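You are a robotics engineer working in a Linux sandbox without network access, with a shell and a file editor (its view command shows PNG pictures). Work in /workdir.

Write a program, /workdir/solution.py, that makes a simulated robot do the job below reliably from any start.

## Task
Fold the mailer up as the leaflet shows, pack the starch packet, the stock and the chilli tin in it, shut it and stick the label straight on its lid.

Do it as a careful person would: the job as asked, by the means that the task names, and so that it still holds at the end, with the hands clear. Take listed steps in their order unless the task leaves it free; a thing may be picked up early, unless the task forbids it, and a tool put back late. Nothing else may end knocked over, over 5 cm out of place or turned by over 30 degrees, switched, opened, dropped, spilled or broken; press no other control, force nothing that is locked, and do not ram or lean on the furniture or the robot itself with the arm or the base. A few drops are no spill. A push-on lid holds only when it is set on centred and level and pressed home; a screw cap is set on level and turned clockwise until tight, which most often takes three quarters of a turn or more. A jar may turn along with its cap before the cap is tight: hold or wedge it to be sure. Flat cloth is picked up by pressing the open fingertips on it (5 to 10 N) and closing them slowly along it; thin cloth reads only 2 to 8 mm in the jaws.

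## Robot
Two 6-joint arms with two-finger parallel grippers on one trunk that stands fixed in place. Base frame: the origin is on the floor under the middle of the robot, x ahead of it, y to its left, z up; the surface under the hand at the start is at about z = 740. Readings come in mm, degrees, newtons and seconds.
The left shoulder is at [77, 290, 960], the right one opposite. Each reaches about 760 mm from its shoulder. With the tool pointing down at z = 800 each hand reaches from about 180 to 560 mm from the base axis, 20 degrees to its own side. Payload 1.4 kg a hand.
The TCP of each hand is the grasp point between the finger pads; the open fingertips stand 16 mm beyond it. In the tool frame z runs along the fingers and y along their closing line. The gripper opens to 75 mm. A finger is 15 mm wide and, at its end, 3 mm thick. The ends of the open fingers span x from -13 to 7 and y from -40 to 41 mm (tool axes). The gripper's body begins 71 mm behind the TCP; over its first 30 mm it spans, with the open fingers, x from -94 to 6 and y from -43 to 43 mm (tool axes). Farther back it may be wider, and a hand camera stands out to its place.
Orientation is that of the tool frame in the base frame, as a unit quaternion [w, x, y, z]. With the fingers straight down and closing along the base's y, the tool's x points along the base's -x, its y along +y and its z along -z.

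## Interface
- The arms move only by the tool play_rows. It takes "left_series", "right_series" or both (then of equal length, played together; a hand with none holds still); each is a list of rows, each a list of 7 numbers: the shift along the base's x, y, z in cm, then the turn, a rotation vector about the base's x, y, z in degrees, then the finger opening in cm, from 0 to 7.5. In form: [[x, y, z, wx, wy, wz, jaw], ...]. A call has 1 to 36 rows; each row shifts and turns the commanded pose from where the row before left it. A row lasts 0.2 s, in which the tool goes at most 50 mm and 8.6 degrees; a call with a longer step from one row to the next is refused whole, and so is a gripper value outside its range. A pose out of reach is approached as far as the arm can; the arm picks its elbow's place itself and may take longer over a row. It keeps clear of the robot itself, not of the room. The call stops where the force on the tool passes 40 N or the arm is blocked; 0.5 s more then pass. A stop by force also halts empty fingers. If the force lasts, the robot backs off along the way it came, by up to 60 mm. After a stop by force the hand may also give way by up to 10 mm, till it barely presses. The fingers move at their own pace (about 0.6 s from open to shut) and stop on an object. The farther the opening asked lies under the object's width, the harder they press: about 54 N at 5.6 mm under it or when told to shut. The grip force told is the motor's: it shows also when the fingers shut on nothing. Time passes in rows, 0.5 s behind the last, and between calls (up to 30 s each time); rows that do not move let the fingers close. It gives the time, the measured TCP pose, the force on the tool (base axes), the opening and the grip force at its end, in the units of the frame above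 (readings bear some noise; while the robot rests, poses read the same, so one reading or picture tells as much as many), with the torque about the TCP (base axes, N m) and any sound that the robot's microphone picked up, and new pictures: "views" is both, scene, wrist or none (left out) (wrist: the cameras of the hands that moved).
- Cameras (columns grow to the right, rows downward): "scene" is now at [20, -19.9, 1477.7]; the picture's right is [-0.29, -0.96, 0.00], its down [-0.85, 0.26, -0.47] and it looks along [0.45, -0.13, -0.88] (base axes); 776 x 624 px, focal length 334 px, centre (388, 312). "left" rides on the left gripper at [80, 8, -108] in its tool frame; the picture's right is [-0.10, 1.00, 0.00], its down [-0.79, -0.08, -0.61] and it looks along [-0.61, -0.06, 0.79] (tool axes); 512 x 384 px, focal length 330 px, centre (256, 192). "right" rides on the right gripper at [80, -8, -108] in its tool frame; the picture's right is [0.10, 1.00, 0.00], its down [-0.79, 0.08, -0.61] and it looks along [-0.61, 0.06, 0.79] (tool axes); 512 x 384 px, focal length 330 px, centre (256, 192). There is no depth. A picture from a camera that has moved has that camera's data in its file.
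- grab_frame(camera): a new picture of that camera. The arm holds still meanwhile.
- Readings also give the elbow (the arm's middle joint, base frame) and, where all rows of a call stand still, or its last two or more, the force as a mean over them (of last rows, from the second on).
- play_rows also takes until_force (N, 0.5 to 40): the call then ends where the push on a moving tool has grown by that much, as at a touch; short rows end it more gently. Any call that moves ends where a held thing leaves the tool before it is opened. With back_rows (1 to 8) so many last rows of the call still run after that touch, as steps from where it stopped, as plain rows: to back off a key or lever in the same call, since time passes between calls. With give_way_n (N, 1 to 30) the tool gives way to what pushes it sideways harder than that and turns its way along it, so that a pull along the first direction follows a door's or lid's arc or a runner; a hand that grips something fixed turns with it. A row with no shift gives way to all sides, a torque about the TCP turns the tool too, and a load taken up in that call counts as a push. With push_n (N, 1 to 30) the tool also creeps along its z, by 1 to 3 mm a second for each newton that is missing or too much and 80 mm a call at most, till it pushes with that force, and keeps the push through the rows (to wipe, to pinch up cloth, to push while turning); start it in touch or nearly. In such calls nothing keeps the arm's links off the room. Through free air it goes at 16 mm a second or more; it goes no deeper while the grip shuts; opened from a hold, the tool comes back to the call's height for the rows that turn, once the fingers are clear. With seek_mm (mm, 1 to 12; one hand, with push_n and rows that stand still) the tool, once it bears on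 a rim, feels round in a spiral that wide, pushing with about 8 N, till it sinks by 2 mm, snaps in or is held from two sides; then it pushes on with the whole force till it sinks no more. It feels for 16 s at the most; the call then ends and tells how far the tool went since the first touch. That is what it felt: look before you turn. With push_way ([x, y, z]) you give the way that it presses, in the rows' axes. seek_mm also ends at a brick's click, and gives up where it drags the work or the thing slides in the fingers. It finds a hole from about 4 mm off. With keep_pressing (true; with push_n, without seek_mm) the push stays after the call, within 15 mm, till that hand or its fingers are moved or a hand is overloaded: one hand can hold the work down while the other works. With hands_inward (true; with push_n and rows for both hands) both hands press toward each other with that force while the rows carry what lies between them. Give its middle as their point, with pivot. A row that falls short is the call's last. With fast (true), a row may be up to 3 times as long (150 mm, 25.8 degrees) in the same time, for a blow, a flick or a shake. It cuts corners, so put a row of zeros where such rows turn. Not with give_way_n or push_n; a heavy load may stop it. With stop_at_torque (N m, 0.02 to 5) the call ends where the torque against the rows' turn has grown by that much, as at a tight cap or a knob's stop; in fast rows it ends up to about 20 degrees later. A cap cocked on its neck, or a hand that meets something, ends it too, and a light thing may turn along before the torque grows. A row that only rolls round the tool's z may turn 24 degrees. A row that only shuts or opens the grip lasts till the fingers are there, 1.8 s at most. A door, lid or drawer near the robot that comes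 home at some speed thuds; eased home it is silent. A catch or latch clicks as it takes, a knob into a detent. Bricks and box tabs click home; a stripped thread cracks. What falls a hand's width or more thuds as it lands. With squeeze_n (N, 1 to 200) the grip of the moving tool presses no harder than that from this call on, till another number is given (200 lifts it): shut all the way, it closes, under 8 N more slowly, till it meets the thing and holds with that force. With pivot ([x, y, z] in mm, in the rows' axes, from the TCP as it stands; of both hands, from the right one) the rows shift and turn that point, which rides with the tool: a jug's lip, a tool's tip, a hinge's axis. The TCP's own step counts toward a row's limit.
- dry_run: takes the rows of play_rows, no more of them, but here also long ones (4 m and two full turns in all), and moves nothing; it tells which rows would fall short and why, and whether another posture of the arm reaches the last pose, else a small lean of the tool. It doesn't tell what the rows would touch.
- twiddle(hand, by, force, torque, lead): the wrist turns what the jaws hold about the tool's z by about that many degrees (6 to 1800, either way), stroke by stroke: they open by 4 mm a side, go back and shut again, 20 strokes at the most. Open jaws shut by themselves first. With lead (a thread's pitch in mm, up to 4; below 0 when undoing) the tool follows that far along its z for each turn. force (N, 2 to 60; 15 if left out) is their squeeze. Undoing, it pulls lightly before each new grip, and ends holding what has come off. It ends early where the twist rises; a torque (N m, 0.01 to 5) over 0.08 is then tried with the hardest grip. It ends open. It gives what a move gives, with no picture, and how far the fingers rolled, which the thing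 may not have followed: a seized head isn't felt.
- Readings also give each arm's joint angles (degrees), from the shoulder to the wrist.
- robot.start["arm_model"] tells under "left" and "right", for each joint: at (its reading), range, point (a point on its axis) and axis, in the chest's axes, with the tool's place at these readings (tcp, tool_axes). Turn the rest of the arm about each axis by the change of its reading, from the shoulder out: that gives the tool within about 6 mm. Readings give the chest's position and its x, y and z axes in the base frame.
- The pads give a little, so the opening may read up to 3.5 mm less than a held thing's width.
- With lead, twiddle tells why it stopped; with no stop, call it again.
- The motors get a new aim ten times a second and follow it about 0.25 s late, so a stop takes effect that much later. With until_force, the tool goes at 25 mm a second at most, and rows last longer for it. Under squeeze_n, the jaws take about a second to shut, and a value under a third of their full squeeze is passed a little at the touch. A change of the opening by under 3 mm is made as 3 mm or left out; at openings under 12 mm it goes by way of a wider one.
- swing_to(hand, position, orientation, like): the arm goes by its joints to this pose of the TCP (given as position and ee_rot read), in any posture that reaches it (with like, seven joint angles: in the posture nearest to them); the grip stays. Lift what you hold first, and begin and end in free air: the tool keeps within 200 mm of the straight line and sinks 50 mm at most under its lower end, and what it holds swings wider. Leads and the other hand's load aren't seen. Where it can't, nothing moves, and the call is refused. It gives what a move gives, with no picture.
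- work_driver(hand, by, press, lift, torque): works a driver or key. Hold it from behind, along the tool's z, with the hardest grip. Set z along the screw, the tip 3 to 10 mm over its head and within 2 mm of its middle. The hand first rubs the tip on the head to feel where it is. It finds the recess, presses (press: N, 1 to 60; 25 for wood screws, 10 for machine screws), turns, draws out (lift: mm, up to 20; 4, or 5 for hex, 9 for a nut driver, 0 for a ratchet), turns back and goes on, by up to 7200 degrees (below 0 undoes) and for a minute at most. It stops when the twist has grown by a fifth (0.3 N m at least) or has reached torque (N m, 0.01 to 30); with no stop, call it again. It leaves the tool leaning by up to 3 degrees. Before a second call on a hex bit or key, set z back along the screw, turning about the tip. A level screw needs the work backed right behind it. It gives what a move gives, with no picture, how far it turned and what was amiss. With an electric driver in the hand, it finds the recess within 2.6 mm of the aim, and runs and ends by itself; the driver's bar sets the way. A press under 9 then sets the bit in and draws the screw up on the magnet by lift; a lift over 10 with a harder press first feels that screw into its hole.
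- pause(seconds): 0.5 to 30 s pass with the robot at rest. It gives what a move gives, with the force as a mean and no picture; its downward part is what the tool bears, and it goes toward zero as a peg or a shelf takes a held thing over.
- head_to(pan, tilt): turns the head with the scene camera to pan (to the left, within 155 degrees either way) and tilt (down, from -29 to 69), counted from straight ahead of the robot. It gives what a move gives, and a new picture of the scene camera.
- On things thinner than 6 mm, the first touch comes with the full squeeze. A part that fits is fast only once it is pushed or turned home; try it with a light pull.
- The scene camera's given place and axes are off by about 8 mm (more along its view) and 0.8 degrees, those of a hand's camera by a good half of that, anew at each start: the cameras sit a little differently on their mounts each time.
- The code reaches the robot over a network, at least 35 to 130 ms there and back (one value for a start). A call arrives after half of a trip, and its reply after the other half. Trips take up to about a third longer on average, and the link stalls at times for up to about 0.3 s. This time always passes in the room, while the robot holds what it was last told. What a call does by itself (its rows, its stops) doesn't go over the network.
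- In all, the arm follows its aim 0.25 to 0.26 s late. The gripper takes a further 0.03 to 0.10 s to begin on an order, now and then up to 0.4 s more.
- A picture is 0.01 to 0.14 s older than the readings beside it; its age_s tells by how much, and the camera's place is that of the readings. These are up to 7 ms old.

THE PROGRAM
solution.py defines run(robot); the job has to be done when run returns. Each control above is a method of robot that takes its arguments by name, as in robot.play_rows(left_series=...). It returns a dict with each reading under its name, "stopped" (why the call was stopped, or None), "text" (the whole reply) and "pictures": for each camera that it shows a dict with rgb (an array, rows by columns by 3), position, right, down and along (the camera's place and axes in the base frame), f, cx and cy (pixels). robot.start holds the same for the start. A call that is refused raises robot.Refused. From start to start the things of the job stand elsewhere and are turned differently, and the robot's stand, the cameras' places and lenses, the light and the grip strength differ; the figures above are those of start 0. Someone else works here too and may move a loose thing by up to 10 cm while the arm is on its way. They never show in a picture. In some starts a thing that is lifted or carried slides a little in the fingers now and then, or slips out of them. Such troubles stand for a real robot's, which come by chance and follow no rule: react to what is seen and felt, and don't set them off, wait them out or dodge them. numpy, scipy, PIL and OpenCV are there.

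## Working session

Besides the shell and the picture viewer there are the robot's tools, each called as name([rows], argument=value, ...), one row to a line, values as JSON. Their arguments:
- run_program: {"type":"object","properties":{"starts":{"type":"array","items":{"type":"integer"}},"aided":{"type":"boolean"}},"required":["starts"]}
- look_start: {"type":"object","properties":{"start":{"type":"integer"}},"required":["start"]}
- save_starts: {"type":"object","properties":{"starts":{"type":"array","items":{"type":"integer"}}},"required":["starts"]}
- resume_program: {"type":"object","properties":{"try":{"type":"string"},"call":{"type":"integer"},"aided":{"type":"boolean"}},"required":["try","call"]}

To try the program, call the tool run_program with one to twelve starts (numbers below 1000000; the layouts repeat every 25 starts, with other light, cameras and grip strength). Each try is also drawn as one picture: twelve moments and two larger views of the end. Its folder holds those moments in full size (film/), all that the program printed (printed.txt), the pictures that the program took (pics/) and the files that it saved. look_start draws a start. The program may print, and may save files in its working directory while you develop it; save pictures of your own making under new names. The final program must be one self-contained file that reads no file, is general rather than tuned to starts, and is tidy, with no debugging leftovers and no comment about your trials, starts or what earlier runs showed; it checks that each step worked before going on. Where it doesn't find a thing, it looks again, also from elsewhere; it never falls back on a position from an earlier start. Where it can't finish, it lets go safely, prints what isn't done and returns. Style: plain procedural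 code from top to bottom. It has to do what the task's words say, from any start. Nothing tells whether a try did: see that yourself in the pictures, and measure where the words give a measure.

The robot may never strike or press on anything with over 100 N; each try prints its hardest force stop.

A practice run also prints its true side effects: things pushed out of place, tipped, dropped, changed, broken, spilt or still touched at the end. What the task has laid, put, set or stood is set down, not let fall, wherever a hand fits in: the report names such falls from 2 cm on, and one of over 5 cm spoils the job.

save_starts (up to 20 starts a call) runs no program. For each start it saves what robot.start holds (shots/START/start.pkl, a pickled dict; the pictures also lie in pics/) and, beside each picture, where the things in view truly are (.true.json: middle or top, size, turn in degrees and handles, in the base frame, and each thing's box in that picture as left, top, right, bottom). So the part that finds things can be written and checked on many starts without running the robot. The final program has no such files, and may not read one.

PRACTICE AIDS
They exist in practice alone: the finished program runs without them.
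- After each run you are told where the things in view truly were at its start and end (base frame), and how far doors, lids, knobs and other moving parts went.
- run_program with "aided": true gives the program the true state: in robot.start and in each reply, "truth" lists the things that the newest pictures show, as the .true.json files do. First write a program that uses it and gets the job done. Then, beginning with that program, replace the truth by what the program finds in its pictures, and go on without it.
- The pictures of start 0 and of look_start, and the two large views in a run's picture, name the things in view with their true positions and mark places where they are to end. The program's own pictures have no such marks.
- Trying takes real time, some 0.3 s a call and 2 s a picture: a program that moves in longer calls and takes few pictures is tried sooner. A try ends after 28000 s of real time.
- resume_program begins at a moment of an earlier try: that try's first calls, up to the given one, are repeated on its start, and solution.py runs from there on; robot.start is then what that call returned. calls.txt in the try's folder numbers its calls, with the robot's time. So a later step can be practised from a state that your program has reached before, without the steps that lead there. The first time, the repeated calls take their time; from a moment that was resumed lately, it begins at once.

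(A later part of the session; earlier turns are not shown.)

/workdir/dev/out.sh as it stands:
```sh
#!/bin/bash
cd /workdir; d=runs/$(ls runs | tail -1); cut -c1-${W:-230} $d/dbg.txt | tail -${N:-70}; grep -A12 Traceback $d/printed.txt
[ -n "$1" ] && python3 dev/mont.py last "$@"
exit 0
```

resume_program(try="044_start2", call=179, aided=true)

```text
start 2: the program ran to its end; ended at 512 s after 12 calls; force stops 0; side effects: kit box lid is still touched; kit box flap is still touched; kit box left dust is still touched; picture: runs/049_start2/film.png
truly, at the start (base frame, mm): mailer middle [405.0, -50.0, 741.0], turned -97.0 degrees; starch packet middle [488.0, 336.0, 754.0], turned -97.0 degrees; mailer inside top [409.0, -51.0, 743.0], turned -97.0 degrees; stock middle [575.0, 320.0, 754.0], turned -97.0 degrees; chilli tin middle [398.0, 352.0, 754.0], turned -100.0 degrees; label middle [483.0, -454.0, 815.0], turned -75.0 degrees; mailer front wall middle [308.0, -38.0, 741.0], turned to 0.0 degrees (shut 90.0, open 0.0); mailer right front ear middle [292.0, -174.0, 741.0], turned to -0.0 degrees (shut 90.0, open 0.0); mailer left inner wall middle [434.0, 177.0, 741.0], turned to 0.0 degrees (shut 90.0, open 0.0); mailer left front ear middle [327.0, 99.0, 741.0], turned to -0.0 degrees (shut 90.0, open 0.0); mailer left wall top middle [429.0, 138.0, 741.0], turned to 0.0 degrees (shut 90.0, open 0.0); mailer left outer wall middle [424.0, 99.0, 741.0], turned to 0.0 degrees (shut 90.0, open 0.0); mailer right outer wall middle [386.0, -199.0, 741.0], turned to 0.0 degrees (shut 90.0, open 0.0); white goods tray middle [485.0, 337.0, 747.0], turned -100.0 degrees; mailer right wall top middle [381.0, -239.0, 741.0], turned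 to 0.0 degrees (shut 90.0, open 0.0); mailer back wall middle [502.0, -63.0, 741.0], turned to -0.0 degrees (shut 90.0, open 0.0)
truly, at the end (base frame, mm): mailer middle [385.0, -11.0, 741.0], turned -83.0 degrees; starch packet middle [376.0, 37.0, 753.0], turned -174.0 degrees; mailer inside top [389.0, -11.0, 743.0], turned -83.0 degrees; stock middle [389.0, -46.0, 753.0], turned -173.0 degrees; label middle [483.0, -454.0, 815.0], turned -75.0 degrees; mailer left lid wing middle [388.0, 65.0, 852.0], turned to 172.0 degrees (shut 90.0, open 0.0); mailer tuck flap middle [343.0, -16.0, 865.0], turned to 107.6 degrees (shut 90.0, open 0.0); mailer left wall top middle [371.0, 98.0, 815.0], turned to 88.6 degrees (shut 90.0, open 0.0); mailer lid middle [400.0, -9.0, 855.0], turned to 46.8 degrees (shut 90.0, open 0.0); mailer right lid wing middle [395.0, -112.0, 835.0], turned to 91.4 degrees (shut 90.0, open 0.0); mailer left inner wall middle [371.0, 94.0, 779.0], turned to 90.8 degrees (shut 90.0, open 0.0); mailer left outer wall middle [370.0, 101.0, 778.0], turned to 89.6 degrees (shut 90.0, open 0.0); mailer left front ear middle [337.0, 94.0, 777.0], turned to 89.5 degrees (shut 90.0, open 0.0); mailer front wall middle [323.0, -19.0, 778.0], turned to 89.5 degrees (shut 90.0, open 0.0); mailer back wall middle [445.0, -3.0, 778.0], turned to 90.9 degrees (shut 90.0, open 0.0); white goods tray middle [483.0, 337.0, 747.0], turned -100.0 degrees
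truly, parts that move: mailer front wall turns from 90 (shut) to 0 (open) degrees: 0 at the start, 0 to 89.5 on the way, 89.5 at the end; mailer right front ear turns from 90 (shut) to 0 (open) degrees: -0 at the start, -0 to -0 on the way, -0 at the end; mailer left inner wall turns from 90 (shut) to 0 (open) degrees: 0 at the start, 0 to 90.8 on the way, 90.8 at the end; mailer left front ear turns from 90 (shut) to 0 (open) degrees: -0 at the start, -0 to 89.6 on the way, 89.5 at the end; mailer left wall top turns from 90 (shut) to 0 (open) degrees: 0 at the start, 0 to 88.7 on the way, 88.6 at the end; mailer left outer wall turns from 90 (shut) to 0 (open) degrees: 0 at the start, 0 to 89.6 on the way, 89.6 at the end; mailer right outer wall turns from 90 (shut) to 0 (open) degrees: 0 at the start, 0 to 89.6 on the way, 89.6 at the end; mailer right wall top turns from 90 (shut) to 0 (open) degrees: 0 at the start, 0 to 90.6 on the way, 90.6 at the end
```

```bash
cd /workdir; dev/out.sh _ -c 5 -s 0.65
```

```text
#180 beside L[ 58 69 139]e[-2 2 1]F[-2 0 1]w6 R[ 61 -126 299]e[-1 0 5]F[-5 0 -3]w52 M[368 -11 741]-88,0 LLW=172 RLW=91
#181 pinched L[ 58 69 139]e[-2 2 1]F[-1 1 0]w6 R[ 61 -55 221]e[-1 0 -2]F[-1 -2 1]w2 M[368 -11 741]-88,0 LLW=172 RLW=91 TF=2
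   #182 >> right hand out of reach, approached as far as the arm can row 20 (row 20: joint 4 at its end (1 is at the shoulder); short by 3.0 mm and 5.0 degrees)
#182 rolled L[ 58 69 139]e[-2 2 1]F[-2 0 1]w6 R[ 36 -55 195]e[0 0 0]F[ 0 -2 2]w2 M[369 -12 742]-88,0 LLW=172 L=2 RLW=91 TF=82
#184 let go L[ 58 68 139]e[-2 1 1]F[-2 -2 1]w6 R[ -3 -111 250]e[-2 1 -1]F[2 1 0]w44 M[369 -13 742]-87,0 LLW=172 RLW=91 TF=41
=== broken: call 184 t=497.4
#185 leaned L[ 13 66 119]e[-2 0 0]F[ 1 -1 8]w6 R[ -3 -111 250]e[-2 1 -1]F[2 2 1]w44 M[369 -13 742]-87,0 LLW=172 L=44 RLW=91 TF=41
=== leaned: call 185 t=501.1
#186 above L[ 13 68 119]e[-2 0 0]F[1 0 7]w6 R[-37 -39 202]e[-5 1 -3]F[-4 -3 -1]w70 M[369 -13 741]-87,0 LLW=172 L=44 RLW=91? TF=41
#187 70 L[ 12 68 118]e[-3 0 0]F[1 0 6]w6 R[-32 -40 154]e[-1 0 2]F[-1 1 3]w70 M[369 -13 741]-87,0 LLW=172 L=45 RLW=91 TF=66
#188 95 L[ 15 69 117]e[ 0 0 -1]F[2 0 7]w6 R[-21 -42 142]e[ 1 -2 3]F[-2 0 3]w67 M[376 -12 741]-86,0 LLW=172 L=46 RLW=91 TF=84
#189 115 L[ 16 69 117]e[ 2 1 -1]F[2 0 7]w6 R[-14 -42 135]e[ 3 -2 4]F[-2 0 3]w57 M[378 -12 741]-85,0 LLW=172 L=47 RLW=91 TF=101
#190 130 L[ 20 70 117]e[ 5 1 -1]F[1 0 6]w6 R[ -7 -42 132]e[ 5 -2 6]F[-3 0 3]w44 M[385 -11 741]-83,0 LLW=172 L=47 RLW=91 TF=109
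#191 corner L[ 20 70 117]e[ 5 1 -1]F[0 0 6]w6 R[-10 -40 131]e[1 0 4]F[-1 0 3]w44 M[385 -11 741]-83,0 LLW=172 L=47 RLW=91 TF=108
=== corner: call 191 t=512.1
/workdir/runs/049_start2 14
```

View /workdir/pics/m.png

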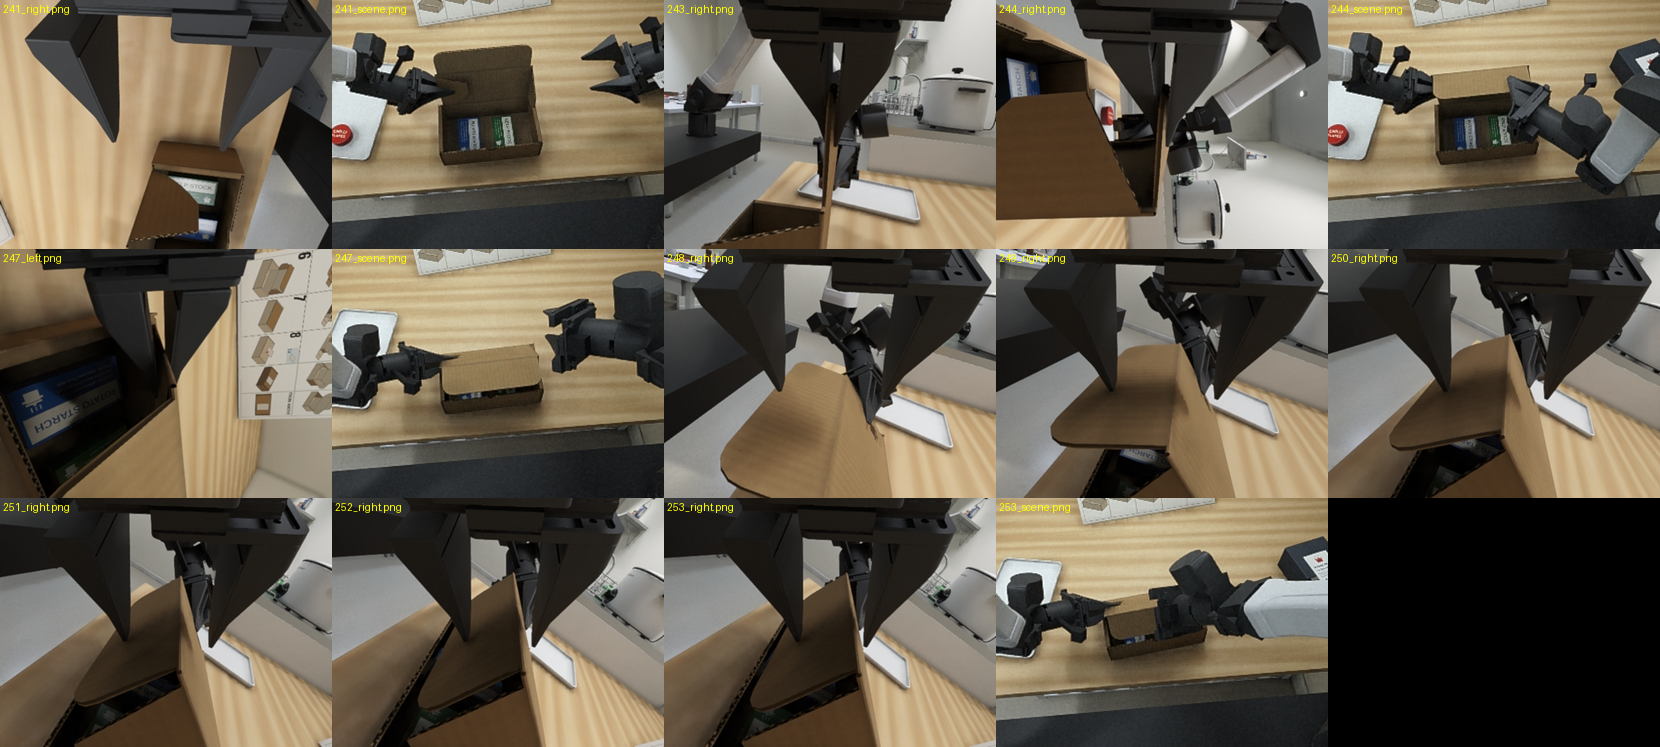

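```bash
cd /workdir; echo ------; cat dev/core.py; echo ------; cat dev/h.py; echo -----; cat solution.py
```

```text
------
import numpy as np
from scipy.spatial.transform import Rotation

LEFT, RIGHT = 1, -1
NAME = {LEFT: 'left', RIGHT: 'right'}
TABLE = 740.0
DOWN = np.diag([-1.0, 1.0, -1.0])
MIRROR = np.diag([1.0, -1.0, 1.0])
LINKS = np.array([[20.1, 0, 0], [0, 0, 263.8], [-60.1, 0, 244.9], [0, 0, 73.8], [0, 0, 0], [43.9, 0, 166.3]])
STIFFNESS = np.array([80.0, 72, 65, 13, 13, 10])
FRICTION = np.array([0.18, 0.62, 0.4, 0.25, 0.3, 0.3])
S = {}


def turn(vector):
    return Rotation.from_rotvec(vector, degrees=True).as_matrix()


def turn_of(R):
    return Rotation.from_matrix(R).as_rotvec(degrees=True)


def spin(axis, degrees):
    c, s = cos_sin(degrees)
    i, j = (axis + 1) % 3, (axis + 2) % 3
    R = np.eye(3)
    R[i, i], R[i, j], R[j, i], R[j, j] = c, -s, s, c
    return R


def cos_sin(degrees):
    return np.cos(np.radians(degrees)), np.sin(np.radians(degrees))


def forward(side, q):
    p, R, points, axes = np.array([60.0, side * 300, 959.8]), np.eye(3), [], []
    for angle, axis, sign, link in zip(q - [0, 0, 0, 0, 90, 0], (2, 1, 1, 1, 0, 2), (-side, 1, 1, 1, -side, -side), LINKS):
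        points.append(p)
        axes.append(sign * R[:, axis])
        R = R @ spin(axis, sign * angle)
        p = p + R @ link
    return p, R, np.array(points), np.array(axes)


def inverse(side, p, R):
    wrist = p - R @ LINKS[5] - [60, side * 300, 959.8]
    heading = np.degrees(np.arctan2(wrist[1], wrist[0]))
    local = spin(2, -heading) @ R
    pitch = np.degrees(np.arctan2(local[0, 2], local[2, 2])) % 360
    swing = np.degrees(np.arcsin(np.clip(local[1, 2], -1, 1)))
    rest = spin(0, swing) @ spin(1, -pitch) @ local
    roll = np.degrees(np.arctan2(rest[1, 0], rest[0, 0]))
    c, s = cos_sin(pitch)
    out, up = np.hypot(wrist[0], wrist[1]) - 20.1 - 73.8 * s, wrist[2] - 73.8 * c
    upper, lower = 263.8, np.hypot(60.1, 244.9)
    bend = np.arccos(np.clip((out ** 2 + up ** 2 - upper ** 2 - lower ** 2) / (2 * upper * lower), -1, 1))
    shoulder = np.degrees(np.arctan2(out, up) - np.arctan2(lower * np.sin(bend), upper + lower * np.cos(bend)))
    elbow = np.degrees(bend + np.arctan2(60.1, 244.9))
    return np.array([-side * heading, shoulder, elbow, pitch - shoulder - elbow, 90 + side * swing, -side * roll])


def measured(side):
    w, x, y, z = S['reply'][NAME[side] + '_ee_rot']
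    return np.array(S['reply'][NAME[side] + '_position'], float), Rotation.from_quat([x, y, z, w]).as_matrix()


def rebase(side):
    p, R = measured(side)
    S['command'][side] = p, R
    S['aim'][side] = p, R, S['aim'][side][2], np.zeros(3)
    S['lead'][side] = np.zeros(6)


def trim(side):
    (p, R), aim, command = measured(side), S['aim'][side], S['command'][side]
    S['command'][side] = command[0] + p - aim[0], R @ aim[1].T @ command[1]


def begin(robot):
    S.update(robot=robot, reply=robot.start, command={}, aim={}, lead={})
    for side in NAME:
        S['aim'][side] = None, None, robot.start[NAME[side] + '_width'], None
        rebase(side)


def tool(yaw=0, lean=0, toward=0):
    return spin(2, toward) @ spin(1, -lean) @ spin(2, yaw - toward) @ DOWN


def pose(side, point, R, jaw, finger=0, push=(0, 0, 0)):
    """Aim of a hand, given for the left hand in the mailer's frame and mirrored for the right one."""
    origin, axes = S['mailer']
    flip = MIRROR if side == RIGHT else np.eye(3)
    R, tip, offset = axes @ flip @ R @ flip, origin + axes @ flip @ point, flip @ [2, finger * jaw / 2, 16]
    for _ in range(20):
        q = inverse(side, tip - R @ offset, R)
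        if q[2] > 30 and q[3] < 82:
            break
        R = turn(-2 * axes[:, 1]) @ R
    return tip - R @ offset, R, jaw, axes @ flip @ push


def between(start, aims, speed):
    dense = []
    for aim in aims:
        (p, R, jaw, push), rotation = start, turn_of(aim[1] @ start[1].T)
        count = np.ceil(max(np.linalg.norm(aim[0] - p) / speed, np.linalg.norm(rotation) / min(6.0, 1 + speed / 2),
                            np.linalg.norm(aim[3] - push) / max(2.0, speed / 5), 1e-3))
        for share in np.arange(1, count + 1) / count:
            dense.append((p + share * (aim[0] - p), turn(share * rotation) @ R, jaw + share * (aim[2] - jaw), push + share * (aim[3] - push)))
        start = aim
    return dense


def row_to(side, aim):
    before = inverse(side, *S['aim'][side][:2])
    q = inverse(side, *aim[:2])
    S['lead'][side] = np.clip(S['lead'][side] + 2 * (q - before), -FRICTION, FRICTION)
    p0, R0, points, axes = forward(side, q)
    torque = np.cross(axes, (p0 + R0 @ [2, 0, 16] - points) / 1000) @ aim[3]
    p1, R1 = forward(side, q + S['lead'][side] + np.degrees(torque / STIFFNESS))[:2]
    p, R = aim[0] + p1 - p0, R1 @ R0.T @ aim[1]
    shift, rotation = p - S['command'][side][0], turn_of(R @ S['command'][side][1].T)
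    shift, rotation = shift * min(1, 49 / (np.linalg.norm(shift) + 1e-9)), rotation * min(1, 8.5 / (np.linalg.norm(rotation) + 1e-9))
    S['command'][side] = S['command'][side][0] + shift, turn(rotation) @ S['command'][side][1]
    S['aim'][side] = aim
    return [*map(float, shift / 10), *map(float, rotation), float(np.clip(aim[2] / 10, 0, 7.5))]


def move(paths, speed=35, rest=0, free=False, **options):
    dense = {side: between(S['aim'][side], aims, speed) for side, aims in paths.items()}
    count = max(map(len, dense.values())) + rest
    views = options.pop('views', 'none')
    for first in range(0, count, 36):
        rows = {NAME[side] + '_series': [row_to(side, aims[min(i, len(aims) - 1)]) for i in range(first, min(count, first + 36))]
                for side, aims in dense.items()}
        reply = S['reply'] = S['robot'].play_rows(**rows, **options, views=views if first + 36 >= count else 'none')
        short = any('out of reach' in key for key in reply)
        if reply['stopped'] or short:
            for side in NAME if reply['stopped'] else paths:
                rebase(side)
            return False
    for side in paths if free else ():
        trim(side)
    return True
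------
"""dev harness: logging, resume, truth"""
import sys, pickle, builtins, copy, os, glob
sys.path.insert(0,'/workdir/dev')
import numpy as np
import core
from core import *
np.set_printoptions(precision=1, suppress=True, linewidth=200)
H={'n':0,'log':[],'truth':{},'seen':[]}
def dbg(*a):
    with open('dbg.txt','a') as f: builtins.print(*a,file=f)
def snap(): return copy.deepcopy({k:v for k,v in S.items() if k not in('robot','reply')})
class Wrap:
    def __init__(s,r): s.r=r; s.start=r.start; s.Refused=r.Refused
    def __getattr__(s,n):
        f=getattr(s.r,n)
        def g(**k):
            if H['log']: H['log'][-1].setdefault('after',H.pop('mark',None))
            r=f(**k); H['n']+=1
            for t in r.get('truth',[]): H['truth'][t['name']]=t
            H['seen']=[t['name'] for t in r.get('truth',[])]
            H['log'].append({'n':H['n'],'S':snap(),'r':dict(r),'call':n})
            if r.get('stopped'): dbg(f"#{H['n']} STOPPED",r['stopped'])
            for key in r:
                if key not in('stopped','text','time','truth','pictures') and not key.startswith(('left_','right_','chest','head','stop')) and 'joints allow' not in key: dbg(f"   #{H['n']} >>",key,r[key])
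            return r
        return g
def mark(tag):
    """checkpoint: state after the last call"""
    H['log'][-1]['S']=snap(); H['log'][-1]['tag']=tag; dbg(f"=== {tag}: call {H['n']} t={S['reply']['time']}")
def harness(robot,main,prev=None,call=None):
    w=Wrap(robot); begin(w)
    for t in robot.start.get('truth',[]): H['truth'][t['name']]=t
    if prev:
        for e in pickle.load(open(glob.glob(f'/workdir/runs/{prev}*')[0]+'/log.pkl','rb'))['log']:
            if e['n']<=call:
                H['n']=e['n']; S.update(e['S'])
                for t in e['r'].get('truth',[]): H['truth'][t['name']]=t
                H['log'].append({**e,'r':{k:v for k,v in e['r'].items() if k!='pictures'}})
    try: main()
    finally: pickle.dump({'log':H['log']},open('log.pkl','wb'))
def true_frame():
    t=H['truth']['mailer']; S['mailer']=(np.array([t['centre'][0],t['centre'][1],740.]),spin(2,t['yaw']+90))
def ang(n): return H['truth']['mailer '+n]['now']
def angles():
    return ' '.join(f"{''.join(w[0] for w in n.split()[1:]).upper()}={t['now']:.0f}{'' if n in H['seen'] else '?'}" for n,t in sorted(H['truth'].items()) if 'now' in t and abs(t['now'])>0.9 and not (H.get('brief') and abs(t['now']-88)<10 and not any(k in n for k in ('lid','tuck'))))
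def st(tag=''):
    o,A=S['mailer']; s=''
    for side in NAME:
        p,R=measured(side); n=NAME[side]
        e=A.T@(p+R@[2,0,16]-S['aim'][side][0]-S['aim'][side][1]@[2,0,16])
        s+=f"{n[0].upper()}{(A.T@(p+R@[2,0,16]-o)).round().astype(int)}e{e.round().astype(int)}F{np.round(S['reply'][n+'_wrist_force']).astype(int)}w{S['reply'][n+'_width']:.0f} "
    m=H['truth'].get('mailer')
    if m: s+=f"M{np.array(m['centre'],int)}{m['yaw']:.0f},{m['tilt']} "
    dbg(f"#{H['n']} {tag} "+' '.join(s.split())+' '+angles())
QMIN=np.array([-148.,-88,2,-88,2,-118]); QMAX=np.array([173.,118,175,88,178,118])
def margin(side,aim):
    q=inverse(side,*aim[:2]); m=np.minimum(q-QMIN,QMAX-q); m[2]=min(m[2],q[2]-13.8)
    return m.min(),int(m.argmin())
-----
import sys; sys.path.insert(0,'/workdir/dev')
from steps import *
def run(robot): harness(robot,main,'044',179)
def main():
    H['brief']=1; true_frame(); tuck_break(RIGHT); mark('broken')
    lean_lid(LEFT,45); true_frame(); mark('leaned')
    tuck_fork(RIGHT); mark('corner')
```

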